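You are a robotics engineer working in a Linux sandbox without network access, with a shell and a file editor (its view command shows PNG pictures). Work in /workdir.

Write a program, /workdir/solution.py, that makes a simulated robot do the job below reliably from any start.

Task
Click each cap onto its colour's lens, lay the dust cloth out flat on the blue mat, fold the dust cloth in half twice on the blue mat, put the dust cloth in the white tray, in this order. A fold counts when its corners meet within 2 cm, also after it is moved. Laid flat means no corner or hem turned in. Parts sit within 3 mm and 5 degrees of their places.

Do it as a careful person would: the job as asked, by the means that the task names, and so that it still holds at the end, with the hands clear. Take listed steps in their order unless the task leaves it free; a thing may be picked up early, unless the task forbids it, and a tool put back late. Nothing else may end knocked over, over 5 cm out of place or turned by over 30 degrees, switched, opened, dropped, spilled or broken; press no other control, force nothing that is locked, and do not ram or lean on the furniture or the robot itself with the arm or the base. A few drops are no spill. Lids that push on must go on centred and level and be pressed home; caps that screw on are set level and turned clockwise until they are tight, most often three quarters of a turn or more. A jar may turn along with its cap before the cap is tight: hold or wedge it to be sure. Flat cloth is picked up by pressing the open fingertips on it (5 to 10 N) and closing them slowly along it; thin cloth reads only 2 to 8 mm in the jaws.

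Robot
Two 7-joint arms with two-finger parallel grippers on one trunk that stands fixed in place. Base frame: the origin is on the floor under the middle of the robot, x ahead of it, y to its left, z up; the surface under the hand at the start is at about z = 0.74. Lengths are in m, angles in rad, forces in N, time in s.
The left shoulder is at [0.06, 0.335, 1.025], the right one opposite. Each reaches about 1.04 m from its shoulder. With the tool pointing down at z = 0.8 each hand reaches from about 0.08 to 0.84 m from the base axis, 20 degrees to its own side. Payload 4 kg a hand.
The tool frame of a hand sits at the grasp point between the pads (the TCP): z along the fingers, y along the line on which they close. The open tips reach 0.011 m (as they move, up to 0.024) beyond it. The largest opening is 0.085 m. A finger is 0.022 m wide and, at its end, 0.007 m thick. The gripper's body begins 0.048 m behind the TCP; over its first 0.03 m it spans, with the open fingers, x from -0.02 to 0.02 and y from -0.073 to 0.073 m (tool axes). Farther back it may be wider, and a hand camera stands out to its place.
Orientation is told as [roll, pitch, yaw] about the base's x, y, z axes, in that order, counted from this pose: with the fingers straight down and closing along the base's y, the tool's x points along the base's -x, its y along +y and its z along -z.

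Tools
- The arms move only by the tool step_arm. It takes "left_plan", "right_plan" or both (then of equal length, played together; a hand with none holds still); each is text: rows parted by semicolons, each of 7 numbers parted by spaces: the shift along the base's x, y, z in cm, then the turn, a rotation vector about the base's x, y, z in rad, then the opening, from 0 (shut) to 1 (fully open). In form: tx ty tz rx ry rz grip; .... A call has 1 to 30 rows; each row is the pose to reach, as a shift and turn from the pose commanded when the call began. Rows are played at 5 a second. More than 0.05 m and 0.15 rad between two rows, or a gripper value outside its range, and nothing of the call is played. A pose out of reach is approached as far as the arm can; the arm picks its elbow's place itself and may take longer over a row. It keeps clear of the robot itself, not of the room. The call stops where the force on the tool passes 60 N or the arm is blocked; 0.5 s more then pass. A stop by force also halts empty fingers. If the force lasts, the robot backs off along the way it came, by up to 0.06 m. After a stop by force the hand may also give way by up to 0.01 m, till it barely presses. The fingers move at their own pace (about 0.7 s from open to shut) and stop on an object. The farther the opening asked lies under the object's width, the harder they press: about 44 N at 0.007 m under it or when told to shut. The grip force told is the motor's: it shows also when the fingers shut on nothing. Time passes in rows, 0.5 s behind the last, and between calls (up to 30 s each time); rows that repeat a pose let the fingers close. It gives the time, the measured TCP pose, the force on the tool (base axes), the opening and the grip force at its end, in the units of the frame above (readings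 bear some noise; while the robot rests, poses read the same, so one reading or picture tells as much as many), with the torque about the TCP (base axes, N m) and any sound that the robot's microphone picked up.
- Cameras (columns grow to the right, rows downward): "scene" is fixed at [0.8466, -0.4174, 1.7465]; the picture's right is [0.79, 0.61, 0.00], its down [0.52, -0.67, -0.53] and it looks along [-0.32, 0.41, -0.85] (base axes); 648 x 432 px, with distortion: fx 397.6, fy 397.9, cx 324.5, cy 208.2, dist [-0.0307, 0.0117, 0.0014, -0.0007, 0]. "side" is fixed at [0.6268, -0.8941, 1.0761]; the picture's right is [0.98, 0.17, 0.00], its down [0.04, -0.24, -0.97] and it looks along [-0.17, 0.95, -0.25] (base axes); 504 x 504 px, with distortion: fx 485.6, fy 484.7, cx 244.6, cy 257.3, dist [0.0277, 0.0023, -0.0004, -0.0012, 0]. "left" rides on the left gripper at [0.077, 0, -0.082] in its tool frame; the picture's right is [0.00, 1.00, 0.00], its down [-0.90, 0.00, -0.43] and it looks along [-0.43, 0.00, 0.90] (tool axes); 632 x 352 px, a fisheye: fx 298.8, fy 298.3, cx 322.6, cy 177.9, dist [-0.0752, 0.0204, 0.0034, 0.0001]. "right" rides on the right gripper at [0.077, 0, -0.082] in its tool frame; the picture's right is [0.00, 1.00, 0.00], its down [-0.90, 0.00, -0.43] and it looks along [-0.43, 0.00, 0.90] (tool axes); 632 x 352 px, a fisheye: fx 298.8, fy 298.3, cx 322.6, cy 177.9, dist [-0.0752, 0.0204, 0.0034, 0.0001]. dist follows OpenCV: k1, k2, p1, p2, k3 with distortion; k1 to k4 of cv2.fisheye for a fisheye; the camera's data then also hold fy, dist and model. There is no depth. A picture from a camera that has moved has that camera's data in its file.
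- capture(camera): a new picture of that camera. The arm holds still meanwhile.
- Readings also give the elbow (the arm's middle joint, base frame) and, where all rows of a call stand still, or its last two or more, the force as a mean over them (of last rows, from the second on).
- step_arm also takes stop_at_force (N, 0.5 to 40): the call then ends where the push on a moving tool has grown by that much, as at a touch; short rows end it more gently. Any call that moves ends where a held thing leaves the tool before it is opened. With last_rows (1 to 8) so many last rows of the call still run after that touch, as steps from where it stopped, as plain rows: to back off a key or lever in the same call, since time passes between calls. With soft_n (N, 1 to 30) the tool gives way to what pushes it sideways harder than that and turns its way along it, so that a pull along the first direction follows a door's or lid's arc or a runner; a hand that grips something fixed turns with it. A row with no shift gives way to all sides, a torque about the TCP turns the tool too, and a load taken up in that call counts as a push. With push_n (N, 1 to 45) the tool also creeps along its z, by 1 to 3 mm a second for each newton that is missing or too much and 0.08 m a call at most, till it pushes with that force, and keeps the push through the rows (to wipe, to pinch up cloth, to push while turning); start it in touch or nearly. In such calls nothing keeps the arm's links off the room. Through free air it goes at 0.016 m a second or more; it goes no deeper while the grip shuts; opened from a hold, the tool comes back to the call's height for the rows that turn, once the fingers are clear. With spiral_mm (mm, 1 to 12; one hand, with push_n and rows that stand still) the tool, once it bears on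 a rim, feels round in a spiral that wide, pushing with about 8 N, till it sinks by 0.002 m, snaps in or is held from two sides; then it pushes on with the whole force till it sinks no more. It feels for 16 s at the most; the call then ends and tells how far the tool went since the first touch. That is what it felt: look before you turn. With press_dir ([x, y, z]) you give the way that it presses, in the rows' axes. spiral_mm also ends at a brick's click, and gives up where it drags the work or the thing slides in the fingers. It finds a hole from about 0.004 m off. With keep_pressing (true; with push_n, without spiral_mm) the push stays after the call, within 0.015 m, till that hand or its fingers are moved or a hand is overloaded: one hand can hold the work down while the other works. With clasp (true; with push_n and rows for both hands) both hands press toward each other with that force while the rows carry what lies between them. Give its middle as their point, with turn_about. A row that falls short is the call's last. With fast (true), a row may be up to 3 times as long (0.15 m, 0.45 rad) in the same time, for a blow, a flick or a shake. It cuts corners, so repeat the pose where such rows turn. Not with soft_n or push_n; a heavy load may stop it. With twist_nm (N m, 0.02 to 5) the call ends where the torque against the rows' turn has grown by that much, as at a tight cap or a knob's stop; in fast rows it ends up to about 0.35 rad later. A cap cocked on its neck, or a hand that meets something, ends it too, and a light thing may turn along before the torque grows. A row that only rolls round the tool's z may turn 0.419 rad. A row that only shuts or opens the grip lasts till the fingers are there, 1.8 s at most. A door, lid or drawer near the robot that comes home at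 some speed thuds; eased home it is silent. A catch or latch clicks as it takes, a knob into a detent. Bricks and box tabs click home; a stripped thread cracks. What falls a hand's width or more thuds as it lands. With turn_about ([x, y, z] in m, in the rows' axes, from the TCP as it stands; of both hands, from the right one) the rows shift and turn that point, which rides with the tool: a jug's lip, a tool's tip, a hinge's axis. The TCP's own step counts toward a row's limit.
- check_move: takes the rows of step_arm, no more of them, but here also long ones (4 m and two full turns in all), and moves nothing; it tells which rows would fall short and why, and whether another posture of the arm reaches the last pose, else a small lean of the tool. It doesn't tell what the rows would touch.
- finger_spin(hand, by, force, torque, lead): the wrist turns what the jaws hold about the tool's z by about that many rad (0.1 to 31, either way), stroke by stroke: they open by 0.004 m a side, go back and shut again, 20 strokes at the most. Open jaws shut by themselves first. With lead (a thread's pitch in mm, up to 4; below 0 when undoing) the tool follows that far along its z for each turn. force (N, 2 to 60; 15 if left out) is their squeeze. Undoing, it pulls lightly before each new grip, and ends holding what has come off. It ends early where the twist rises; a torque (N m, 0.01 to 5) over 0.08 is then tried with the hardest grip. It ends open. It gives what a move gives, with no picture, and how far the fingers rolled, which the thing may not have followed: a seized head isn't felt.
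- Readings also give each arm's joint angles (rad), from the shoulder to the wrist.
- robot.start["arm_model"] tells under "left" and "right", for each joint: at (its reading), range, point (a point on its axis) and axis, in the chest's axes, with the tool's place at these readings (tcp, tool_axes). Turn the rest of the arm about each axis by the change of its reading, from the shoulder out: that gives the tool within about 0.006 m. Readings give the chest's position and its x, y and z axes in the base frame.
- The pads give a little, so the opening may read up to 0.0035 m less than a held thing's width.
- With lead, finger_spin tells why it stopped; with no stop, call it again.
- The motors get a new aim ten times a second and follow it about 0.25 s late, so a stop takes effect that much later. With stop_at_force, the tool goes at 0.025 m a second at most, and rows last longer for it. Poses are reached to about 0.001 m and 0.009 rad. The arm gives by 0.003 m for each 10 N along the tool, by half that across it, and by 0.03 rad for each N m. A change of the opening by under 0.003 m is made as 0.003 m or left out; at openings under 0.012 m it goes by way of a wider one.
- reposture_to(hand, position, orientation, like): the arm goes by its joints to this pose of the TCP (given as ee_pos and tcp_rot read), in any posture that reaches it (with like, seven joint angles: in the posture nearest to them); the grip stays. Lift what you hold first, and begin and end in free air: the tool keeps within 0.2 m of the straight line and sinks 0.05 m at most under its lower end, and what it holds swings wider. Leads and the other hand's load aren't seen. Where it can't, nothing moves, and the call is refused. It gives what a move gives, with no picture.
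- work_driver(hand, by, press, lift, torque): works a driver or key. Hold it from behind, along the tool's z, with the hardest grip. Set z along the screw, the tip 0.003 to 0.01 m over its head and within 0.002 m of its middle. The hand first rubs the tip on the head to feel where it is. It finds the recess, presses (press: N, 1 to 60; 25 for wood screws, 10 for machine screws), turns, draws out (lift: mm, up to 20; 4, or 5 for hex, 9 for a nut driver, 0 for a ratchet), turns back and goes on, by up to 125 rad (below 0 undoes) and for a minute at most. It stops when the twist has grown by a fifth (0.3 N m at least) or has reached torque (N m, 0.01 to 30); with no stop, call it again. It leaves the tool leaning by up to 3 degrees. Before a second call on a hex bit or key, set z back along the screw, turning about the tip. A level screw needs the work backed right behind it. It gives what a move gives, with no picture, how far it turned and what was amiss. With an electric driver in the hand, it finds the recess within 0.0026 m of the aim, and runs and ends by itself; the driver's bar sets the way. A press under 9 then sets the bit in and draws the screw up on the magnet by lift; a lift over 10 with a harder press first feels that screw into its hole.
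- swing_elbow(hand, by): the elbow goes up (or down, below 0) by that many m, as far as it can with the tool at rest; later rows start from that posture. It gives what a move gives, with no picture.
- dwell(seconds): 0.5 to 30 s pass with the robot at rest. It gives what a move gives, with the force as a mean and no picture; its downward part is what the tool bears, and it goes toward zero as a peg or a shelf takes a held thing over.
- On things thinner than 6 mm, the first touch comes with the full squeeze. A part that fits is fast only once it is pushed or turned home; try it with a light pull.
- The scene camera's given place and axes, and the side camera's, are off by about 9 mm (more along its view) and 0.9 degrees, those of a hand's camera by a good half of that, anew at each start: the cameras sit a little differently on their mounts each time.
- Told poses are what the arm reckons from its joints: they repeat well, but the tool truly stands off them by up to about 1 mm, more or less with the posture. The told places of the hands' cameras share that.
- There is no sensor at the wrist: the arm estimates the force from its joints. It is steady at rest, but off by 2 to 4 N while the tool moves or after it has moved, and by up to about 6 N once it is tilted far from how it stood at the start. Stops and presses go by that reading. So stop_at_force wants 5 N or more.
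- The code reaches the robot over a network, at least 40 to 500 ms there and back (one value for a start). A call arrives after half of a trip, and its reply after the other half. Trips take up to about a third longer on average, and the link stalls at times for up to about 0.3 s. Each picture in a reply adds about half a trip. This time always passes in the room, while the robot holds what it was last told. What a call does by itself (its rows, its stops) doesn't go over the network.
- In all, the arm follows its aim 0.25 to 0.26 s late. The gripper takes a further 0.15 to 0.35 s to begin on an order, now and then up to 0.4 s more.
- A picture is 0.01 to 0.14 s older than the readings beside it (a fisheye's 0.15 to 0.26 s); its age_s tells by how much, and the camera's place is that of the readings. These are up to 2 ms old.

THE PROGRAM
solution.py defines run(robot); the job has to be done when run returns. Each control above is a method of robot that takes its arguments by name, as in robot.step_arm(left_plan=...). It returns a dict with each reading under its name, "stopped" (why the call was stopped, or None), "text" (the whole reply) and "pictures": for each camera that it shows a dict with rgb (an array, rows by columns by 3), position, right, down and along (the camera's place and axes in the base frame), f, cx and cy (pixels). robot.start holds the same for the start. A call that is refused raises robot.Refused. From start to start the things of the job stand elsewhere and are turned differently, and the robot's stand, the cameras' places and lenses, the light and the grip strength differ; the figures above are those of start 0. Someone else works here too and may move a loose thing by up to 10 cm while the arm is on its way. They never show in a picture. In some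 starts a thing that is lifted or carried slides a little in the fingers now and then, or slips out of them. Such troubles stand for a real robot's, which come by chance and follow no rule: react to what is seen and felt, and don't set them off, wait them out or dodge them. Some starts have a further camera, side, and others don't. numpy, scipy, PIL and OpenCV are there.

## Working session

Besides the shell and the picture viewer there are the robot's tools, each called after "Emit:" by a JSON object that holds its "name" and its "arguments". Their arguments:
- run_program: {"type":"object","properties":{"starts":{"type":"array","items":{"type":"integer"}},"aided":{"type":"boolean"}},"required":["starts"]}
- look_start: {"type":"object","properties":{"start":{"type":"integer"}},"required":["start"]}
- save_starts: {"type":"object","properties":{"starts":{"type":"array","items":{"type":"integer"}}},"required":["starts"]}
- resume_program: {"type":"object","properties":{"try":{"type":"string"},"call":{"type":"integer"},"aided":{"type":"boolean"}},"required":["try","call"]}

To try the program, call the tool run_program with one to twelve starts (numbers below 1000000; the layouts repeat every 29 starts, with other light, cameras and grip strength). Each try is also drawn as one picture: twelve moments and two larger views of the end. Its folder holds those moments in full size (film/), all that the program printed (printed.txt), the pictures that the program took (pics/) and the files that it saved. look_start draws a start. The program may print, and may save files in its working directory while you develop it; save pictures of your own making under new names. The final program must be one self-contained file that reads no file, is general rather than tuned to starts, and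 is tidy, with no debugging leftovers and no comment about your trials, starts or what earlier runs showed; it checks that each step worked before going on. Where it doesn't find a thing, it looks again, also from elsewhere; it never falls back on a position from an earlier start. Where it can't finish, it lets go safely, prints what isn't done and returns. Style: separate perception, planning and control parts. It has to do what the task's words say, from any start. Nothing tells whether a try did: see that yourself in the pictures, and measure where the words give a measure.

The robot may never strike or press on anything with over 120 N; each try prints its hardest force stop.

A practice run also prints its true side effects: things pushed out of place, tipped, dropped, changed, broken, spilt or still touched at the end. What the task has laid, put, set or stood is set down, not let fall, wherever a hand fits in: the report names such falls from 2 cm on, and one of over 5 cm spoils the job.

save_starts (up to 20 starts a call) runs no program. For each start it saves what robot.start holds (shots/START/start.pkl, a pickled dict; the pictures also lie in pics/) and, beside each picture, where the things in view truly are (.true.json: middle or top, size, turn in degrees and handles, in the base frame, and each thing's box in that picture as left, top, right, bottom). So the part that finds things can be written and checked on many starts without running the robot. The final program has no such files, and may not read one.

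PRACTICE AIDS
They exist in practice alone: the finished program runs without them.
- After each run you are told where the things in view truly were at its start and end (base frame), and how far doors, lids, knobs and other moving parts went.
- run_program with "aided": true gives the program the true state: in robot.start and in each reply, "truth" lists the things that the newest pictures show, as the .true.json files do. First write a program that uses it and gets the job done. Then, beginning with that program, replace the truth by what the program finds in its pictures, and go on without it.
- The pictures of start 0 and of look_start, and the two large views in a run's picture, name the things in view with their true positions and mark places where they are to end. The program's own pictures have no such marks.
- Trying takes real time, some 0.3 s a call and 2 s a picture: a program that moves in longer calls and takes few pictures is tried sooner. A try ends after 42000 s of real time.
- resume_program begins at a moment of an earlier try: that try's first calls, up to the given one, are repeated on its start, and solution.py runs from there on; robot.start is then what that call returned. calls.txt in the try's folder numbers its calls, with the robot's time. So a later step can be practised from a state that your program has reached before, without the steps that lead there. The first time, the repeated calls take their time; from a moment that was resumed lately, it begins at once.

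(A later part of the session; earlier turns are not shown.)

```bash
cd /workdir && cat src/20_kin.py src/21_survey.py src/30_arms.py src/35_site.py src/90_dev.py exp/a3.py dev/lib.py dev/lg.sh dev/edit.py
```

```text
# ---------------------------------------------------------------------------
# Planning: hand poses
# ---------------------------------------------------------------------------

TOOL_DOWN = np.diag([-1.0, 1.0, -1.0])
SHOULDER = {"left": np.array([0.06, 0.335, 1.025]), "right": np.array([0.06, -0.335, 1.025])}
UPPER_ARM, FOREARM = 0.42, 0.315
WRIST_BACK = 0.309
WRIST_NEAREST, WRIST_REACH, WRIST_FARTHEST = 0.252, 0.718, 0.731
WRIST_SLACK = 0.2
TIP_AHEAD = 0.024
FINGER_HALF_WIDTH = 0.011
FULL_OPENING = 0.085
# Balls (x, y, z, radius) in the tool frame that enclose a hand, its camera and its wrist.
HAND_BALLS = np.array([
    [0, 0, 0.008, 0.016], [0, 0.035, -0.035, 0.022], [0, -0.035, -0.035, 0.022],
    [0, 0.045, -0.07, 0.022], [0, -0.045, -0.07, 0.022], [0, 0, -0.11, 0.042],
    [0, 0, -0.16, 0.042], [0, 0, -0.21, 0.042], [0, 0, -0.26, 0.046], [0, 0, -0.309, 0.058],
    [0.085, 0, -0.098, 0.024], [0.058, 0.03, -0.155, 0.025], [0.058, -0.03, -0.155, 0.025],
    [-0.04, 0, -0.11, 0.026]])


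def tool(yaw, tilt=0.0):
    """Tool axes at a yaw; a positive tilt points the fingers away from the camera's side."""
    return turn(yaw * UP) @ turn([0, -tilt, 0]) @ TOOL_DOWN


def leaned(R, toward, angle):
    """The axes R leaned so that the fingers point toward an azimuth."""
    return turn(angle * np.array([np.sin(toward), -np.cos(toward), 0])) @ R


def wrist_distance(hand, tcp, R):
    return np.linalg.norm(tcp - WRIST_BACK * R[:, 2] - SHOULDER[hand])


def in_reach(hand, tips, R, limit=WRIST_REACH):
    """R, leaned about the fingertips as little as the arm's reach demands."""
    axis = unit(np.cross(R[:, 2], tips - SHOULDER[hand]))
    for angle in np.arange(0, 1.6, 0.01) * np.sign(wrist_distance(hand, tips - TIP_AHEAD * R[:, 2], R) - 0.5):
        leaning = turn(angle * axis) @ R
        if WRIST_NEAREST <= wrist_distance(hand, tips - TIP_AHEAD * leaning[:, 2], leaning) <= limit:
            break
    return leaning


def tip_ahead(grip):
    """How far the fingertips reach beyond the TCP at an opening."""
    return TIP_AHEAD - 0.013 * grip ** 2


def tips_of(pose):
    return pose.p + TIP_AHEAD * pose.R[:, 2]


def tips_at(hand, xy, height, R, grip=0.0, floor=MAT_Z, limit=WRIST_REACH):
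    """The pose with the shut fingertips over xy, their lowest edge at a height over the floor."""
    R = in_reach(hand, point(xy, floor + height), R, limit)
    edge = FINGER_HALF_WIDTH * abs(R[2, 0]) + 0.007 * abs(R[2, 1])
    return Pose(point(xy, floor + height + edge) - TIP_AHEAD * R[:, 2], R, grip)


def reachable(hand, pose):
    """A pose, leaned about the fingertips where the arm could not take it otherwise."""
    R = in_reach(hand, tips_of(pose), pose.R, WRIST_FARTHEST)
    return Pose(tips_of(pose) - TIP_AHEAD * R[:, 2], R, pose.grip)


def balls(pose):
    return pose.p + HAND_BALLS[:, :3] @ pose.R.T


def hand_gap(first, second):
    """The clearance between two hands."""
    apart = np.linalg.norm(balls(first)[:, None] - balls(second)[None], axis=2)
    return float((apart - HAND_BALLS[:, 3, None] - HAND_BALLS[None, :, 3]).min())


def swing_and_roll(first, second):
    """The turn that aligns two tools' fingers, and the roll about the fingers that then remains."""
    axis = np.cross(first[:, 2], second[:, 2])
    swing = axis * np.arctan2(np.linalg.norm(axis), first[:, 2] @ second[:, 2]) / max(np.linalg.norm(axis), 1e-9)
    rest = (turn(swing) @ first).T @ second
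    return swing, float(np.arctan2(rest[1, 0], rest[0, 0]))


def rows_between(first, second, step, roll=None):
    """How many rows a move takes, so that none goes farther than a step or turns too much."""
    swing, shortest = swing_and_roll(first.R, second.R)
    angle = np.hypot(np.linalg.norm(swing), shortest if roll is None else roll)
    return int(np.ceil(max(np.linalg.norm(second.p - first.p) / step, angle / 0.14, 1)))


def between(first, second, share, roll=None):
    swing, shortest = swing_and_roll(first.R, second.R)
    R = turn(share * swing) @ first.R @ turn(share * (shortest if roll is None else roll) * UP)
    return Pose(first.p + share * (second.p - first.p), R, second.grip)


def winding(hand, pose):
    """How far a pose rolls the wrist from its stop (0 to 2 pi), where the camera faces the raised elbow."""
    wrist = pose.p - WRIST_BACK * pose.R[:, 2]
    way = unit(wrist - SHOULDER[hand])
    span = min(np.linalg.norm(wrist - SHOULDER[hand]), UPPER_ARM + FOREARM)
    along = (UPPER_ARM ** 2 - FOREARM ** 2 + span ** 2) / (2 * span)
    elbow = SHOULDER[hand] + along * way + np.sqrt(max(UPPER_ARM ** 2 - along ** 2, 0)) * unit(UP - way * way[2])
    return -azimuth((elbow - wrist) @ pose.R) % (2 * np.pi)


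def survey_poses(mat):
    """For each hand, poses that show its side of the mat, and what stands there, from four sides."""
    front = mat.x - mat.length / 2
    stops = {"left": [(0.12, -0.05, 0.20, 0.6), (0.18, -0.05, 0.29, np.pi / 2),
                      (0.15, -0.01, 0.19, np.pi), (0.15, 0.05, 0.28, 4.5)],
             "right": [(0.16, 0.075, 0.25, -0.7), (0.20, 0.115, 0.17, -np.pi / 2),
                       (0.20, 0.035, 0.25, np.pi), (0.19, 0.035, 0.18, np.pi / 2)]}
    return {hand: [Pose(np.array([front + ahead, mat.y + side * (mat.width / 2 + out), TABLE_Z + height]), tool(yaw), 1)
                   for ahead, out, height, yaw in stops[hand]] for hand, side in zip(HANDS, (1, -1))}


def search_poses(mat, near):
    """Poses from which the right hand looks for a lost thing: round a place first, then farther afield."""
    front = mat.x - mat.length / 2
    side = mat.y - mat.width / 2
    places = [near, near, (front + 0.2, side - 0.1), (front + 0.1, side - 0.3), (front + 0.15, side + 0.1)]
    yaws = [-np.pi / 2, np.pi / 2, np.pi, -np.pi / 2, -np.pi / 2]
    return [Pose(np.array([np.clip(x, front, front + 0.2), y, TABLE_Z + 0.24]), tool(yaw), 1) for (x, y), yaw in zip(places, yaws)]


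# ---------------------------------------------------------------------------
# Control: the arms
# ---------------------------------------------------------------------------

EMPTY_WIDTH = 0.001
USUAL_POSTURE = [0, 0.5, 0, 1.4, 0, 1.3, 0]


class Arms:
    """Plays absolute poses on the robot and keeps its newest readings."""

    def __init__(self, robot):
        self.robot = robot
        self.reading = robot.start
        self.snaps = 0
        self.mounts = {camera: np.zeros(6) for camera in robot.start["pictures"]}
        self.grip = {hand: min(1.0, robot.start[hand + "_width"] / FULL_OPENING) for hand in HANDS}

    def pose(self, hand):
        R = Rotation.from_euler("xyz", self.reading[hand + "_tcp_rot"]).as_matrix() @ TOOL_DOWN
        return Pose(np.array(self.reading[hand + "_ee_pos"], float), R, self.grip[hand])

    def width(self, hand):
        return self.reading[hand + "_width"]

    def force(self, hand):  # DEV
        return np.array(self.reading[hand + "_force"], float)  # DEV
  # DEV
    def note(self, reading):
        self.reading = reading
        self.snaps += any(line.startswith("heard") and ("snap" in line or "click" in line)
                          for line in reading["text"].splitlines())
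        return reading

    def holds(self, hand):
        return self.grip[hand] == 0 and self.width(hand) > EMPTY_WIDTH

    def send(self, rows, options):
        plans = {}
        for hand, poses in rows.items():
            now = self.pose(hand)
            plans[hand + "_plan"] = "; ".join(
                " ".join("%.4f" % value for value in [*(100 * (pose.p - now.p)), *turn_between(now.R, pose.R), pose.grip])
                for pose in poses)
        try:
            self.note(self.robot.step_arm(**plans, **options))
        except self.robot.Refused as refusal:
            raise Trouble(f"a move was refused: {refusal}") from refusal
        log_step(self, rows, options)  # DEV
        return self.reading["stopped"] or ""

    def play(self, rows, **options):
        """Plays rows of poses, a list for each hand, to their end or to a touch that the options wait for."""
        count = max(len(poses) for poses in rows.values())
        rows = {hand: poses + poses[-1:] * (count - len(poses)) for hand, poses in rows.items()}
        gaps = [hand_gap(*(rows[hand][k] if hand in rows else self.pose(hand) for hand in HANDS)) for k in range(count)]
        if min(gaps) < min(0, hand_gap(*map(self.pose, HANDS)) - 0.002):
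            raise Trouble("the hands would meet")
        first = 0
        while True:
            part = {hand: poses[first:first + 30] for hand, poses in rows.items()}
            stopped = self.send(part, options)
            last_row = re.search(r"in row (\d+)", stopped)
            played = int(last_row[1]) if last_row else min(30, count - first)
            self.grip.update({hand: poses[played - 1].grip for hand, poses in part.items()})
            missed = max(np.linalg.norm(self.pose(hand).p - poses[played - 1].p) for hand, poses in part.items())
            if "blocked" in stopped or "its limit" in stopped or "out of reach" in self.reading["text"] and missed > 0.008:
                raise Trouble("an arm could not go on")
            if first + played == count or stopped and "left the tool" not in stopped:
                return
            first += max(played - 1, 1)

    def follow(self, ways, step=0.045, **options):
        """Moves through waypoints, each a dict of poses by hand. A shut hand opens before it moves on."""
        now = {hand: self.pose(hand) for way in ways for hand in way}
        rows = {hand: [] for hand in now}
        for way in ways:
            goal = {**now, **{hand: reachable(hand, pose) for hand, pose in way.items()}}
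            opens = any(now[hand].grip == 0 < goal[hand].grip for hand in now)
            count = max(rows_between(now[hand], goal[hand], step) for hand in now)
            for hand in now:
                rows[hand] += [now[hand]._replace(grip=goal[hand].grip)] * opens
                rows[hand] += [between(now[hand], goal[hand], k / count) for k in range(1, count + 1)]
            now = goal
        self.play(rows, **options)

    def winding(self, hand):
        model = self.robot.start["arm_model"][hand]
        return np.pi + np.sign(np.dot(model["axis"][6], model["tool_axes"][2])) * self.reading[hand + "_joint angles"][6]

    def travel(self, goals, **options):
        """Moves through free air, rolling each wrist the way round that keeps it off its stop."""
        goals, rolls = {hand: reachable(hand, goal) for hand, goal in goals.items()}, {}
        for hand, goal in goals.items():
            shortest = swing_and_roll(self.pose(hand).R, goal.R)[1]
            wound, wanted = self.winding(hand), winding(hand, goal)
            rolls[hand] = wanted - wound + wrap(shortest - wanted + wound)
            if abs(wrap(wanted)) < WRIST_SLACK and -WRIST_SLACK < wound + shortest < 2 * np.pi + 2 * WRIST_SLACK:
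                rolls[hand] = shortest
        count = max(rows_between(self.pose(hand), goal, 0.045, rolls[hand]) for hand, goal in goals.items())
        self.play({hand: [between(self.pose(hand), goal, k / count, rolls[hand]) for k in range(1, count + 1)]
                   for hand, goal in goals.items()}, **options)

    def straighten(self, hand, goal):
        """Goes to a pose by the joints, so that shoulder and wrist end up bent the usual way round, far from their ends."""
        angles = Rotation.from_matrix(goal.R @ TOOL_DOWN).as_euler("xyz")
        try:
            self.note(self.robot.reposture_to(hand=hand, position=goal.p.tolist(), orientation=angles.tolist(), like=USUAL_POSTURE))
        except self.robot.Refused:
            log("straighten refused")  # DEV
            self.travel({hand: goal})
        log("straighten", self.reading["time_s"], str(self.reading[hand + "_joint angles"]))  # DEV

    def look(self, *cameras):
        """Pictures taken once the arms have come to rest."""
        self.note(self.robot.dwell(seconds=0.5))
        return [View(self.robot.capture(camera=camera)["pictures"][camera], self.mounts[camera]) for camera in cameras]

# ---------------------------------------------------------------------------
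# Control: looking round
# ---------------------------------------------------------------------------

class Site:
    """The fixed things of the workplace, measured from several sides by both hand cameras."""

    def __init__(self, arms):
        self.arms = arms
        self.views = {hand: [View(arms.robot.start["pictures"][hand], arms.mounts[hand])] for hand in HANDS}
        for hand in HANDS:
            if arms.reading[hand + "_joint angles"][1] < 0:
                arms.straighten(hand, arms.pose(hand))
        self.mat = self.first_sight_of_mat()
        self.visit(survey_poses(self.mat))
        self.mats = {hand: calibrate(self.views[hand], self.mat) for hand in HANDS}
        self.mat = Rectangle(*np.mean(list(self.mats.values()), 0))
        self.table_edge = table_front(self.views["right"], self.mats["right"]) or table_front(self.views["left"], self.mats["left"])

    def visit(self, poses):
        """Takes a picture from each pose, in the order that rolls the wrists least."""
        ordered = {hand: sorted(stops, key=lambda pose: abs(winding(hand, pose) - self.arms.winding(hand)))
                   for hand, stops in poses.items()}
        for stop in zip(*ordered.values()):
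            self.arms.travel(dict(zip(ordered, stop)))
            for hand, view in zip(ordered, self.arms.look(*ordered)):
                self.views[hand].append(view)

    def first_sight_of_mat(self):
        try:
            return rough_mat([self.views[hand][0] for hand in HANDS])
        except Trouble:
            self.visit({hand: [Pose(np.array([0.5, side * 0.2, 1.1]), tool(side * 0.4), 1)]
                        for hand, side in zip(HANDS, (1, -1))})
            return rough_mat([self.views[hand][-1] for hand in HANDS])


import time as _time
_T=[_time.time()]
QUIET=[True]
def log_step(A,rows,options):
    r=A.reading; gap=min(hand_gap(*[rows[h][k] if h in rows else A.pose(h) for h in HANDS]) for k in range(len(next(iter(rows.values())))))
    odd=['GAP %.3f'%gap]*(gap<0.015)+[l[:150] for l in r['text'].split('\n') if 'out of reach' in l or l.startswith('heard') and 'snap' not in l]
    for h in rows:
        j=r[h+'_joint angles']
        if j[1]<0.2 or abs(j[0])>1.8 or abs(j[6])>2.95: odd.append('%s joints %s'%(h,j))
    if QUIET[0] and not odd and (not r['stopped'] or 'spiral_mm' in options or 'left the tool' in r['stopped']): return
    log('  STEP t=%.1f'%r['time_s'],(r['stopped'] or '')[:110],odd or '',' | '.join('%s %s F%s w%.4f'%(h[0],r[h+'_ee_pos'],r[h+'_force'],r[h+'_width']) for h in rows))
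def truth(r):
    return {t['name']:t for t in (r.get('truth') or [])}
def true_corners(A,show=True):
    c=truth(A.reading).get('dust cloth')
    if not c: return None
    k=np.array(c['own_corners'])
    if show: print('  CLOTH',c['own_corners'],c['lies_open'],c['top_z'],{f'{i}{j}':int(round(1000*np.linalg.norm(k[i]-k[j]))) for i in range(4) for j in range(i)})
    return k
def pinch(A,tg,g0=0.55,force=7,n=10,shift=None,g1=0):
    A.follow([{h:tips_at(h,xy,0.035,R,g0) for h,(xy,R) in tg.items()},{h:tips_at(h,xy,0.002,R,g0) for h,(xy,R) in tg.items()}])
    rows={}
    for h in tg:
        p=A.pose(h); s=shift[h] if shift else np.zeros(3)
        rows[h]=[p]*2+[Pose(p.p+s*k/n,p.R,g0+(g1-g0)*k/n) for k in range(1,n+1)]+[Pose(p.p+s,p.R,g1)]
    return A.play(rows,push_n=force)
def chk(A,hand,poses):
    now=A.pose(hand)
    plan="; ".join(" ".join("%.4f"%v for v in [*(100*(p.p-now.p)),*turn_between(now.R,p.R),p.grip]) for p in poses)
    t=A.robot.check_move(**{hand+'_plan':plan})['text']
    return 'ok' if t.startswith('every') else t[26:200]
def lower_tip_at(p,R,grip):
    w=grip*FULL_OPENING; n=R[:,1]*np.sign(R[2,1])
    return Pose(np.array(p)+n*w/2-(TIP_AHEAD-0.013*grip**2)*R[:,2],R,grip)

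np.set_printoptions(precision=4,suppress=True,legacy='1.25')
def _fmt(a):
    if isinstance(a,(float,np.floating)): return '%.4f'%a
    if isinstance(a,np.ndarray): return '['+' '.join('%.0f'%(1000*x) if abs(x)>0.02 else '%.1f'%(1000*x) for x in a.ravel())+']'
    if isinstance(a,(tuple,list)): return '('+' '.join(_fmt(x) for x in a)+')'
    return str(a)
_LOG=[None]
def log(*a):
    if _LOG[0] is None: _LOG[0]=open('log.txt','w')
    _LOG[0].write(' '.join(_fmt(x) for x in a)+'\n'); _LOG[0].flush()
def true_cap(A,c):
    t=truth(A.reading).get(c+' lens cap'); return t and (np.array(t['centre']),t['tilt'])
def log_cloth(A,tag):
    c=truth(A.reading).get('dust cloth')
    if not c: return None
    k=np.array(c['own_corners']); d={f'{i}{j}':int(round(1000*np.linalg.norm(k[i]-k[j]))) for i in range(4) for j in range(i)}
    near=' '.join('%s:%d'%(a,b) for a,b in d.items() if b<100)
    log(' CLOTH',tag,'t%.0f'%A.reading['time_s'],*(k[:2] if near.count(':')>1 else k),near,'open %.2f'%c['lies_open'],'top %.3f'%c['top_z'])
    return k
def rel(A,hand,p):
    q=A.pose(hand); return (p-tips_of(q))@q.R
def rel_near(A,hand):
    k=true_corners(A,0)
    if k is None: return ''
    t=tips_of(A.pose(hand)); i=np.linalg.norm(k-t,axis=1).argmin(); return ('%s c%d w%.1f'%(hand[0],i,1000*A.width(hand)),rel(A,hand,k[i]))
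def true_ends(A,hand):
    k=true_corners(A,0)
    if k is None: return ''
    t=tips_of(A.pose(hand)); i=np.argsort(np.abs(k[:,1]-t[1]))[:2]
    return [rel(A,hand,k[j]) for j in i]
def save_site(A,S):
    import pickle
    pickle.dump(dict(mounts=A.mounts,mat=tuple(S.mat),mats={h:tuple(m) for h,m in S.mats.items()},edge=S.table_edge,model=A.robot.start['arm_model']),open('site.pkl','wb'))
def load_site(robot,name):
    import pickle
    d=pickle.load(open(f'/workdir/runs/{name}/site.pkl','rb')); robot.start.setdefault('pictures',{}); robot.start['arm_model']=d['model']
    A=Arms(robot); A.mounts=d['mounts']; S=Site.__new__(Site); S.arms=A; S.mat=Rectangle(*d['mat']); S.mats={h:Rectangle(*m) for h,m in d['mats'].items()}; S.table_edge=d['edge']
    for h in HANDS:
        if A.width(h)<0.007: A.grip[h]=0
    return A,S
def resumed(robot):
    import glob,pickle,os
    t=robot.start['time_s']; p=np.array(robot.start['left_ee_pos'])
    found=[f for f in sorted(glob.glob('/workdir/runs/*_start*/site.pkl'))[-40:] if os.path.exists(f[:-8]+'calls.txt') and any(l.split()[3]=='dwell' and abs(float(l.split()[1])-t)<0.06 for l in open(f[:-8]+'calls.txt') if len(l.split())>3)
           and abs(pickle.load(open(f,'rb'))['mat'][1]-truth(robot.start)['blue mat']['top'][1])<0.01]
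    log('site',t,[f.split('/')[-2] for f in found]); A,S=load_site(robot,found[0].split('/')[-2]); save_site(A,S); return A,S
def variant(options):
    import os
    f='/workdir/exp/counter'; k=int(open(f).read()); open(f,'w').write(str(k+1)); v=options[k%len(options)]; log('VARIANT',k,v); return v
def log_stack(A,tag,lower):
    k=true_corners(A,0)
    if k is not None: log(' ',tag,*((k[:,:2]-lower.middle)@lower.axes.T))
def peek(A,hand,T,phi,elev=0.6,d=0.16):
    R=tool(phi,np.pi/2-elev-0.445); cam=np.array(T)-d*np.array([np.cos(elev)*np.cos(phi),np.cos(elev)*np.sin(phi),-np.sin(elev)])
    g=Pose(cam-R@[0.077,0,-0.082],R,1); up=g._replace(p=g.p+0.08*UP)
    A.travel({hand:up}); A.follow([{hand:g}]); v=A.look(hand)[0]; A.follow([{hand:up}]); return v
def gaps(A,tag,ref):
    k=true_corners(A,0)
    if k is None: return
    log('  ',tag,*((k[1:,:2]-k[0,:2])@Rectangle(0,0,ref,0,0).axes.T),'max %.0f'%(1000*np.linalg.norm(k[:,None]-k[None],axis=2).max()),'w%.1f'%(1000*A.width('left')))
CLOTH_TRIES=1
def run(robot):
    try:
        A=Arms(robot); S=Site(A); save_site(A,S); W=ClothWork(A,S); DEBUG['lenient']=1
        TUNE['more'],TUNE['scale']=variant([(0.008,1.0),(0.002,1.06),(0.01,1.06)])
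        log('DONE',W.finish())
    except Exception as e:
        import traceback; log('CRASH',traceback.format_exc()[-600:])
import sys,glob,json,pickle; sys.path.insert(0,'/workdir/dev'); sys.path.insert(0,'/workdir')
from cam import load; from layouts import things; from montage import montage
for _f in sorted(glob.glob('/workdir/src/[0-8]*.py')): exec(compile(open(_f).read(),_f,'exec'))
def files(r,call):
    """pictures taken by the captures that follow this dwell call"""
    r='/workdir/runs/'+r; L=[l.split() for l in open(r+'/calls.txt') if len(l.split())>3 and l.split()[0].isdigit()]
    caps=[int(l[0]) for l in L if l[3]=='capture']; fs=[f for f in sorted(glob.glob(r+'/pics/*.png')) if not f.split('/')[-1].startswith('000')]
    caps=caps[len(caps)-len(fs):]; out=[]; k=call+1
    while k in caps: out.append(fs[caps.index(k)]); k+=1
    return out
def views(r,call):
    d=pickle.load(open(f'/workdir/runs/{r}/site.pkl','rb'))
    return [View(load(f),d['mounts'][f.split('_')[-1][:-4]]) for f in files(r,call)],Rectangle(*d['mat'])
def dwells(r):
    return [(int(l.split()[0]),float(l.split()[1])) for l in open(f'/workdir/runs/{r}/calls.txt') if len(l.split())>3 and l.split()[3]=='dwell']
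def at(r,t): return min(dwells(r),key=lambda d:abs(d[1]-t))[0]
def crop(v,xy,h,size=330,z=0.748):
    P=v.project(np.array([[xy[0]+i*h,xy[1]+j*h,z] for i in(-1,1) for j in(-1,1)])); c=v.project(np.array([xy[0],xy[1],z])); n=int(np.ptp(P,axis=0).max())
    return cv2.resize(cv2.getRectSubPix(v.rgb[:,:,::-1].copy(),(n,n),tuple(map(float,c))),(size,size),interpolation=cv2.INTER_CUBIC)
#!/bin/bash
# lg.sh run [grep-v pattern]
for d in /workdir/runs/$1_start*; do echo "== ${d##*start}"; grep -v "${2:-^$}" $d/log.txt | cut -c1-${3:-200}; done
def sub(p,pairs):
    p='/workdir/src/'+p; s=open(p).read()
    for a,b in pairs:
        assert s.count(a)==1,(p,s.count(a),a)
        s=s.replace(a,b)
    open(p,'w').write(s)
def swap(p,first,until,new):
    """replace from the text `first` up to (not including) `until`"""
    p='/workdir/src/'+p; s=open(p).read(); assert s.count(first)==1,(s.count(first),first)
    a=s.index(first); b=s.index(until,a+1) if until else len(s); open(p,'w').write(s[:a]+new+s[b:])
```

```bash
cd /workdir && cat src/14_caps.py src/22_capplan.py src/40_capjob.py exp/c3.py
```

```text
# ---------------------------------------------------------------------------
# Perception: caps and lenses
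# ---------------------------------------------------------------------------

CAP_HEIGHT = 0.012
EDGE_SHADE = 0.001
Cap = namedtuple("Cap", "xy radius")


def off_cylinder(view, rays, xy, radius, bottom, top):
    """How far rays pass outside an upright cylinder; below 0 where they hit it."""
    first, last = view.on_level(rays, top), view.on_level(rays, bottom)
    way = last - first
    share = (((xy - first) * way).sum(1) / np.maximum((way * way).sum(1), 1e-12)).clip(0, 1)
    return np.linalg.norm(first + share[:, None] * way - xy, axis=1) - radius


def fit_cap(view, pixels, middle, radius, play):
    """The cap at a known level whose outline some edge pixels follow, and how much of it they cover."""
    rays = view.bearings(pixels)

    def errors(guess):
        return off_cylinder(view, rays, guess[:2], guess[2], middle[2], middle[2] + CAP_HEIGHT)

    found = fit(errors, [*middle[:2], radius], [0.01, 0.01, play], narrowing(0.008, 0.0008, 8))
    on_outline = view.on_level(rays[np.abs(errors(found)) < 0.001], middle[2] + CAP_HEIGHT / 2) - found[:2]
    sectors = np.bincount((np.arctan2(*on_outline.T) % (2 * np.pi) * 12 / np.pi).astype(int), minlength=24)
    return Cap(found[:2], found[2] + EDGE_SHADE), np.mean(sectors >= 2)


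def find_caps(view, colour, lenses):
    """The round, cap-sized things of a colour that lie on the table, the roundest first."""
    found = []
    pixels = view.edges(colour)
    for patch in patches(view.paint(colour), 60):
        patch = ndimage.binary_fill_holes(patch)
        rim = pixels[within(grown(patch, 3) & ~grown(patch, -3), pixels)]
        if len(rim) < 30:
            continue
        rays = view.bearings(rim)
        outline = view.on_level(rays, TABLE_Z + CAP_HEIGHT)
        on_lens = any(np.mean(np.minimum(*lens.off_parts(view, rays)) < 0.004) > 0.5 for lens in lenses)
        if on_lens or not 0.02 < np.ptp(outline, axis=0).max() < 0.075:
            continue
        cap, covered = fit_cap(view, rim, point(outline.mean(0), TABLE_Z), 0.018, 0.01)
        if 0.012 < cap.radius < 0.025 and covered > 0.7:
            found.append((-covered, len(found), cap))
    return [cap for _, _, cap in sorted(found)]


def cap_near(view, colour, middle, radius):
    """Where a cap is that should have the middle of its underside near a point, or None."""
    def near(pixels, margin):
        rays = view.bearings(pixels)
        return pixels[off_cylinder(view, rays, middle[:2], radius, middle[2], middle[2] + CAP_HEIGHT) < margin]

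    painted = near(np.argwhere(view.paint(colour))[:, ::-1], 0) if view.paint(colour).any() else []
    rim = near(view.edges(colour), 0.01)
    if len(painted) < 200 or len(rim) < 60:
        return None
    cap, covered = fit_cap(view, rim, middle, radius - EDGE_SHADE, 0.0003)
    DEBUG["held"] = "%d %.2f" % (len(painted), covered)  # DEV
    return point(cap.xy, middle[2]) if covered > 0.35 else None


def clutter(views, chart):
    """Where none of the views shows bare table."""
    bare = np.zeros(chart.xy.shape[:2], bool)
    for view in views:
        seen = chart.draw(view, view.smooth, TABLE_Z)
        tint = seen / np.maximum(seen.sum(2, keepdims=True), 1e-6)
        likely = chart.draw(view, view.paint("table"), TABLE_Z) > 0.99
        if likely.sum() > 500:
            bare |= likely & (np.linalg.norm(tint - np.median(tint[likely], axis=0), axis=2) < 0.035)
    return grown(grown(~bare, -1), 1)


class Lens(namedtuple("Lens", "x y shoulder band barrel band_height barrel_height")):
    """A coloured band, whose top is the shoulder, with the narrower dark barrel standing on it."""

    @property
    def xy(self):
        return np.array([self.x, self.y])

    @property
    def top(self):
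        return self.shoulder + self.barrel_height

    def off_parts(self, view, rays):
        return (off_cylinder(view, rays, self.xy, self.band, self.shoulder - self.band_height, self.shoulder),
                off_cylinder(view, rays, self.xy, self.barrel, self.shoulder, self.top))


def rough_lens(views, colour, chart, allowed):
    """The ring of a colour, dark within and bare without, on which the views agree best."""
    masks = [np.dstack([view.paint(colour), (view.brightness < 0.7) & ~view.paint("table"), view.paint("table")])
             for view in views]
    offset = np.hypot(*np.mgrid[-16:17, -16:17]) * chart.cell
    best = (0.03, None)
    for z in np.arange(TABLE_Z + 0.02, TABLE_Z + 0.07, 0.005):
        coloured, dark, bare = cv2.split(np.mean([chart.draw(view, mask, z) for view, mask in zip(views, masks)], 0))
        for radius in (0.012, 0.014, 0.016, 0.018, 0.02, 0.022):
            ring, disc, beyond = (np.float32(part) / part.sum() for part in (
                np.abs(offset - radius) < 0.002, offset < radius - 0.003, np.abs(offset - radius - 0.006) < 0.002))
            score = (cv2.filter2D(coloured, -1, ring) * cv2.filter2D(dark, -1, disc) ** 2
                     * cv2.filter2D(bare, -1, beyond) * allowed)
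            if score.max() > best[0]:
                xy = chart.place(np.unravel_index(score.argmax(), score.shape))
                best = (score.max(), Lens(*xy, z, radius + 0.002, radius - 0.002, 0.006, 0.01))
    DEBUG.setdefault("ring", []).append(best[0])  # DEV
    return best[1]


def fit_lens(views, colour, lens, spread):
    """The lens whose band and barrel match the edges of its colour."""
    for inward, loose in ((0.004, 0.004), (0.001, 0.0015)):
        borders = []
        for view in views:
            pixels = view.edges(colour)
            rays = view.bearings(pixels[within(grown(view.paint(colour), 2), pixels)])
            band, barrel = lens.off_parts(view, rays)
            borders.append(rays[(band < inward + 0.002) & (barrel > -inward)])

        def errors(guess):
            band, barrel = np.hstack([Lens(*guess).off_parts(view, rays) for view, rays in zip(views, borders)])
            return np.where(np.abs(band) < np.abs(barrel), band, barrel)

        lens = Lens(*fit(errors, lens, spread, narrowing(loose, 0.001, 8)))
    DEBUG["lens"] = (np.median(np.abs(errors(lens))), len(errors(lens)))  # DEV
    return lens


def find_lenses(views, chart, mat):
    """The lenses by colour. Blue comes last, as the glass of every lens is bluish."""
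    found = {}
    allowed = mat.outside(chart.xy) > 0.015
    for colour in CAP_COLOURS:
        lens = rough_lens(views, colour, chart, allowed)
        if lens:
            found[colour] = fit_lens(views, colour, lens, [0.004, 0.004, 0.008, 0.003, 0.003, 0.001, 0.001])
            allowed &= np.linalg.norm(chart.xy - lens.xy, axis=2) > 0.035
    return found


def agreed_cap(views, colour, lenses):
    """The cap that most of the views show at one place; of equals, the one seen last."""
    sightings = [cap for view in views[::-1] for cap in find_caps(view, colour, lenses)]
    if not sightings:
        return None
    alike = max(([other for other in sightings if np.linalg.norm(other.xy - cap.xy) < 0.008] for cap in sightings), key=len)
    return Cap(np.median([cap.xy for cap in alike], 0), np.median([cap.radius for cap in alike]))


def cap_seat(view, colour, lens):
    """Whether a lens, seen from near by and aslant, is "bare" or has its cap "proud" or "home"."""
    top = cap_near(view, colour, point(lens.xy, lens.shoulder), lens.band)
    facing = azimuth(view.frame()[0][:2] - lens.xy)

    def flank(angle):
        heights = lens.shoulder + np.arange(-0.002, 0.009, 0.0005)
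        side = lens.xy + lens.band * heading(facing + angle)
        values = ndimage.uniform_filter1d(within(view.brightness, view.project([point(side, z) for z in heights])), 3)
        return values.min() / values.max()

    lid = view.project([point(lens.xy + 0.5 * lens.band * heading(k), lens.top + 0.003) for k in range(6)])
    bright, closed = np.median(within(view.brightness, lid)), [flank(angle) for angle in (-0.8, 0, 0.8)]
    DEBUG["seat"] = (top is not None and top[:2] - lens.xy, "bright %.2f closed %.2f %.2f %.2f" % (bright, *closed))  # DEV
    if top is None or max(closed) < 0.5 and bright < 0.6:
        return "bare"
    return "home" if min(closed) > 0.5 else "proud"


# ---------------------------------------------------------------------------
# Planning: how to hold a cap
# ---------------------------------------------------------------------------

CAP_TILT = 0.25
CAP_PLAY = 0.007


class Obstacles:
    """What stands on the table besides the caps: low clutter, the lenses, and tall things behind them."""

    def __init__(self, chart, cluttered, lenses, caps):
        self.chart, self.lenses = chart, lenses
        for cap in caps:
            cluttered = cluttered & (np.linalg.norm(chart.xy - cap.xy, axis=2) > cap.radius + 0.005)
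        behind = chart.xy[..., 0] > max(lens.x for lens in lenses) + 0.065
        self.to_low = ndimage.distance_transform_edt(~cluttered) * chart.cell
        self.to_tall = ndimage.distance_transform_edt(~(cluttered & behind)) * chart.cell

    def clearance(self, middles, radii, caps):
        """The least clearance of some balls from these things and some caps."""
        xy = middles[:, :2]
        charted = np.clip(xy, self.chart.xy[0, 0], self.chart.xy[-1, -1])
        sides = [(self.chart.read(self.to_low, charted), TABLE_Z + 0.035),
                 (self.chart.read(self.to_tall, charted), TABLE_Z + 0.26)]
        sides += [(np.linalg.norm(xy - lens.xy, axis=1) - lens.band, lens.top + 0.004) for lens in self.lenses]
        sides += [(np.linalg.norm(xy - cap.xy, axis=1) - cap.radius, TABLE_Z + 0.02) for cap in caps]
        return min((np.hypot(side.clip(0), (middles[:, 2] - top).clip(0)) - radii).min() for side, top in sides)


def finger_balls(grip):
    """Balls (x, y, z, radius) in the tool frame round the fingers at an opening."""
    half = grip * FULL_OPENING / 2
    pads = [[x, half + 0.004, z, 0.005] for x in (-0.007, 0, 0.007) for z in (0.017, 0.005)]
    one = np.array(pads + [[0, half + 0.008, -0.01, 0.012], [0, half + 0.014, -0.03, 0.016]])
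    return np.vstack([one, one * [1, -1, 1, 1]])


def cap_pose(middle, yaw, grip):
    """The pose in which the fingers hold a cap whose underside is at this point."""
    R = tool(yaw, CAP_TILT)
    lowest = FINGER_HALF_WIDTH * np.sin(CAP_TILT) + 0.001
    return Pose(middle + lowest * UP - tip_ahead(grip) * R[:, 2], R, grip)


def cap_grip(cap):
    return 2 * (cap.radius + CAP_PLAY) / FULL_OPENING


def pressing_pose(top, yaw):
    """The pose with the shut fingertips flat on a point."""
    return Pose(top + TIP_AHEAD * UP, tool(yaw), 0)


def best_yaw(hand, pose_at, clearance, wound):
    """The yaw whose pose keeps the hand clear and in reach, and rolls the wrist little from a winding."""
    def merit(yaw):
        pose = pose_at(yaw)
        shape = np.vstack([finger_balls(pose.grip), HAND_BALLS[3:]])
        roll = winding(hand, pose)
        reach = WRIST_REACH - wrist_distance(hand, point(pose.p, TABLE_Z + 0.1), pose.R)
        room = clearance(pose.p + shape[:, :3] @ pose.R.T, shape[:, 3])
        return (min(room, 0.008) + 5 * min(reach, 0) + 0.05 * min(abs(wrap(roll)) - 0.45, 0)
                - 0.001 * abs(roll - wound))

    yaw = max(np.arange(-np.pi, np.pi, 0.1), key=merit)
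    DEBUG["yaw"] = "yaw %.1f merit %.0f" % (yaw, 1000 * merit(yaw))  # DEV
    return yaw


# ---------------------------------------------------------------------------
# Control: the caps
# ---------------------------------------------------------------------------

DOWNWARD = [0, 0, -1]


class Capping:
    """The right hand puts each cap on its lens."""

    hand = "right"

    def __init__(self, arms, site):
        self.arms, self.mat = arms, site.mats[self.hand]
        front, side = self.mat.x - self.mat.length / 2, self.mat.y - self.mat.width / 2
        chart = Chart((front - 0.03, side - 0.4), (front + 0.44, side + 0.03), 0.002)
        views = site.views[self.hand][1:]
        self.lenses = find_lenses(views, chart, self.mat)
        if len(self.lenses) < len(CAP_COLOURS):
            site.visit({self.hand: search_poses(self.mat, (front + 0.1, side - 0.05))[:3]})
            self.lenses = {**find_lenses(site.views[self.hand][-3:], chart, self.mat), **self.lenses}
        if not self.lenses:
            raise Trouble("the lenses are not in sight")
        lenses = list(self.lenses.values())
        self.caps = {colour: cap for colour in CAP_COLOURS if (cap := agreed_cap(views, colour, lenses))}
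        self.obstacles = Obstacles(chart, clutter(views, chart) & (chart.xy[..., 0] > front), lenses, self.caps.values())
        self.carry_z = max(lens.top for lens in lenses) + 0.018

    def cap_all(self):
        """Gives the colours that are left undone."""
        return [colour for colour in CAP_COLOURS if colour not in self.lenses or not self.cap(colour)]

    def cap(self, colour):
        for _ in range(8):
            try:
                self.put_on(colour, self.pick(colour))
                return True
            except Trouble as trouble:
                print(f"{colour} cap: {trouble}")
                log("TROUBLE", colour, trouble)  # DEV
                with suppress(Trouble):
                    self.rise()
        return False

    def move(self, pose, **options):
        return self.arms.follow([{self.hand: pose}], **options)

    def set_grip(self, grip):
        self.move(self.arms.pose(self.hand)._replace(grip=grip))

    def look(self):
        return self.arms.look(self.hand)[0]

    def rise(self):
        now = self.arms.pose(self.hand)
        self.move(now._replace(p=point(now.p, max(now.p[2], self.carry_z + TIP_AHEAD + 0.003))))

    def yaw_for(self, colour, pose_at):
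        others = [cap for name, cap in self.caps.items() if name != colour]
        return best_yaw(self.hand, pose_at, lambda *shape: self.obstacles.clearance(*shape, others),
                        self.arms.winding(self.hand))

    def search(self, colour):
        """Looks from above, and from several places, for a cap that is not where it was."""
        self.rise()
        near = self.caps.pop(colour).xy if colour in self.caps else self.lenses[colour].xy
        poses = search_poses(self.mat, near)
        poses[:2] = sorted(poses[:2], key=lambda pose: abs(winding(self.hand, pose) - self.arms.winding(self.hand)))
        for pose in poses:
            self.arms.travel({self.hand: pose})
            view = self.look()
            self.caps.update({name: found[0] for name in [*self.caps, colour]
                              if (found := find_caps(view, name, self.lenses.values()))})
            if colour in self.caps:
                return
        raise Trouble("it is not in sight")

    def pick(self, colour):
        """Takes a cap from the table; gives the middle of its underside in the tool frame."""
        if colour not in self.caps:
            self.search(colour)
        cap = self.caps[colour]
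        grip, middle = cap_grip(cap), point(cap.xy, TABLE_Z)
        yaw = self.yaw_for(colour, lambda yaw: cap_pose(middle, yaw, grip))
        log(colour, cap, DEBUG["yaw"])  # DEV
        self.arms.travel({self.hand: cap_pose(point(cap.xy, self.carry_z), yaw, grip)})
        offset = self.grasp(colour, middle, yaw)
        if offset is None:
            self.search(colour)
            raise Trouble("it was not between the fingers")
        self.rise()
        return offset

    def grasp(self, colour, middle, yaw):
        """Lowers the open fingers round a cap and shuts them if it is still there."""
        cap = self.caps[colour]
        down = cap_pose(middle, yaw, 2 * cap.radius / FULL_OPENING)._replace(grip=cap_grip(cap))
        self.move(down._replace(p=down.p + 0.025 * UP))
        self.move(down, stop_at_force=8)
        middle = middle + max(0, self.arms.pose(self.hand).p[2] - down.p[2] - 0.001) * UP
        there = cap_near(self.look(), colour, middle, cap.radius)
        log(" grasp", middle, there, DEBUG.get("held"))  # DEV
        if there is None or np.linalg.norm(there - middle) > 0.005:
            return None
        self.set_grip(0)
        there = cap_near(self.look(), colour, middle, cap.radius)
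        if there is None or abs(self.arms.width(self.hand) - 2 * cap.radius) > 0.004:
            self.set_grip(down.grip)
            return None
        pose = self.arms.pose(self.hand)
        return (there - pose.p) @ pose.R

    def put_on(self, colour, offset):
        """Carries the held cap to its lens and clicks it on."""
        lens, cap = self.lenses[colour], self.caps[colour]
        grip = cap_grip(cap)
        R = tool(self.yaw_for(colour, lambda yaw: cap_pose(point(lens.xy, lens.top + 0.015), yaw, grip)), CAP_TILT)
        above = point(lens.xy, self.carry_z)
        self.arms.travel({self.hand: Pose(above - R @ offset, R, 0)})
        there = cap_near(self.look(), colour, above, cap.radius)
        log(" carry", DEBUG["yaw"], "slid", there is not None and there - above, DEBUG["held"], self.arms.width(self.hand))  # DEV
        if self.arms.width(self.hand) < cap.radius:
            self.search(colour)
            raise Trouble("it left the fingers on the way")
        if there is None or np.linalg.norm(there - above) > 0.0035:
            self.put_back(colour, offset)
            raise Trouble("it has slid in the fingers")
        snaps = self.arms.snaps
        if not self.seat(lens, R, offset):
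            self.put_back(colour, offset)
            raise Trouble("it did not find its seat")
        self.set_grip(grip)
        self.rise()
        if self.arms.snaps == snaps:
            self.press_home(colour)
        seat = cap_seat(self.look(), colour, lens)
        log(" seat", self.arms.snaps - snaps, seat, DEBUG["seat"], true_cap(self.arms, colour))  # DEV
        if seat == "home" or seat == "proud" and self.arms.snaps > snaps:
            del self.caps[colour]
        elif seat == "proud":
            self.take_off(colour)
            raise Trouble("it sat askew")
        else:
            self.search(colour)
            raise Trouble("it is not on its lens")

    def seat(self, lens, R, offset):
        """Feels for the barrel with the held cap; tells whether the cap has sunk over it."""
        for _ in range(2):
            self.move(Pose(point(lens.xy, lens.top + 0.003) - R @ offset, R, 0))
            self.arms.play({self.hand: [self.arms.pose(self.hand)] * 12}, push_n=14, press_dir=DOWNWARD, spiral_mm=5)
            depth = lens.top - (self.arms.pose(self.hand).p + R @ offset)[2]
            log(" push depth %.4f" % depth, self.arms.force(self.hand)[2], [l[-28:] for l in self.arms.reading["text"].splitlines() if "went since" in l], str(self.arms.reading["stopped"])[30:75])  # DEV
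            if depth > 0.005:
                return True
        return False

    def put_back(self, colour, offset):
        """Sets the held cap down where it was first taken from, which levels it again."""
        self.rise()
        middle, grip = point(self.caps[colour].xy, TABLE_Z), cap_grip(self.caps[colour])
        R = tool(self.yaw_for(colour, lambda yaw: cap_pose(middle, yaw, grip)), CAP_TILT)
        self.arms.travel({self.hand: Pose(point(middle, self.carry_z) - R @ offset, R, 0)})
        self.move(Pose(middle + 0.025 * UP - R @ offset, R, 0))
        self.move(Pose(middle - 0.004 * UP - R @ offset, R, 0), stop_at_force=8)
        self.set_grip(grip)
        self.search(colour)

    def take_off(self, colour):
        """Lifts a cap that sits askew off its lens and sets it down."""
        lens, grip = self.lenses[colour], cap_grip(self.caps[colour])
        middle = point(lens.xy, lens.shoulder + 0.004)
        pose = cap_pose(middle, self.yaw_for(colour, lambda yaw: cap_pose(middle + 0.025 * UP, yaw, grip)), grip)
        self.arms.travel({self.hand: pose._replace(p=pose.p + 0.04 * UP)})
        self.move(pose, stop_at_force=8)
        self.set_grip(0)
        self.put_back(colour, (middle - pose.p) @ pose.R)

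    def press_home(self, colour):
        """Presses on a cap with the shut fingertips, harder each time, till it snaps."""
        lens, snaps = self.lenses[colour], self.arms.snaps
        top = point(lens.xy, lens.shoulder + CAP_HEIGHT + 0.002)
        yaw = self.yaw_for(colour, lambda yaw: pressing_pose(top + 0.015 * UP, yaw))
        self.set_grip(0)
        self.arms.travel({self.hand: pressing_pose(top + 0.015 * UP, yaw)})
        self.move(pressing_pose(top - 0.01 * UP, yaw), stop_at_force=8)
        self.arms.play({self.hand: [self.arms.pose(self.hand)] * 10}, push_n=45, press_dir=DOWNWARD, keep_pressing=True)
        log(" press", self.arms.snaps - snaps, self.arms.force(self.hand) / 1000, self.arms.pose(self.hand).p - top)  # DEV
        if self.arms.snaps == snaps:
            now = self.arms.pose(self.hand)
            with suppress(Trouble):
                self.move(now._replace(p=now.p - 0.0035 * UP), step=0.001)
            log(" more", self.arms.snaps - snaps, self.arms.force(self.hand) / 1000, self.arms.pose(self.hand).p - top)  # DEV
        self.move(pressing_pose(top + 0.02 * UP, yaw))
        self.move(cap_pose(top + 0.025 * UP, yaw, 1))

def run(robot):
    A=Arms(robot); S=Site(A); print('undone',Capping(A,S).cap_all())
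```

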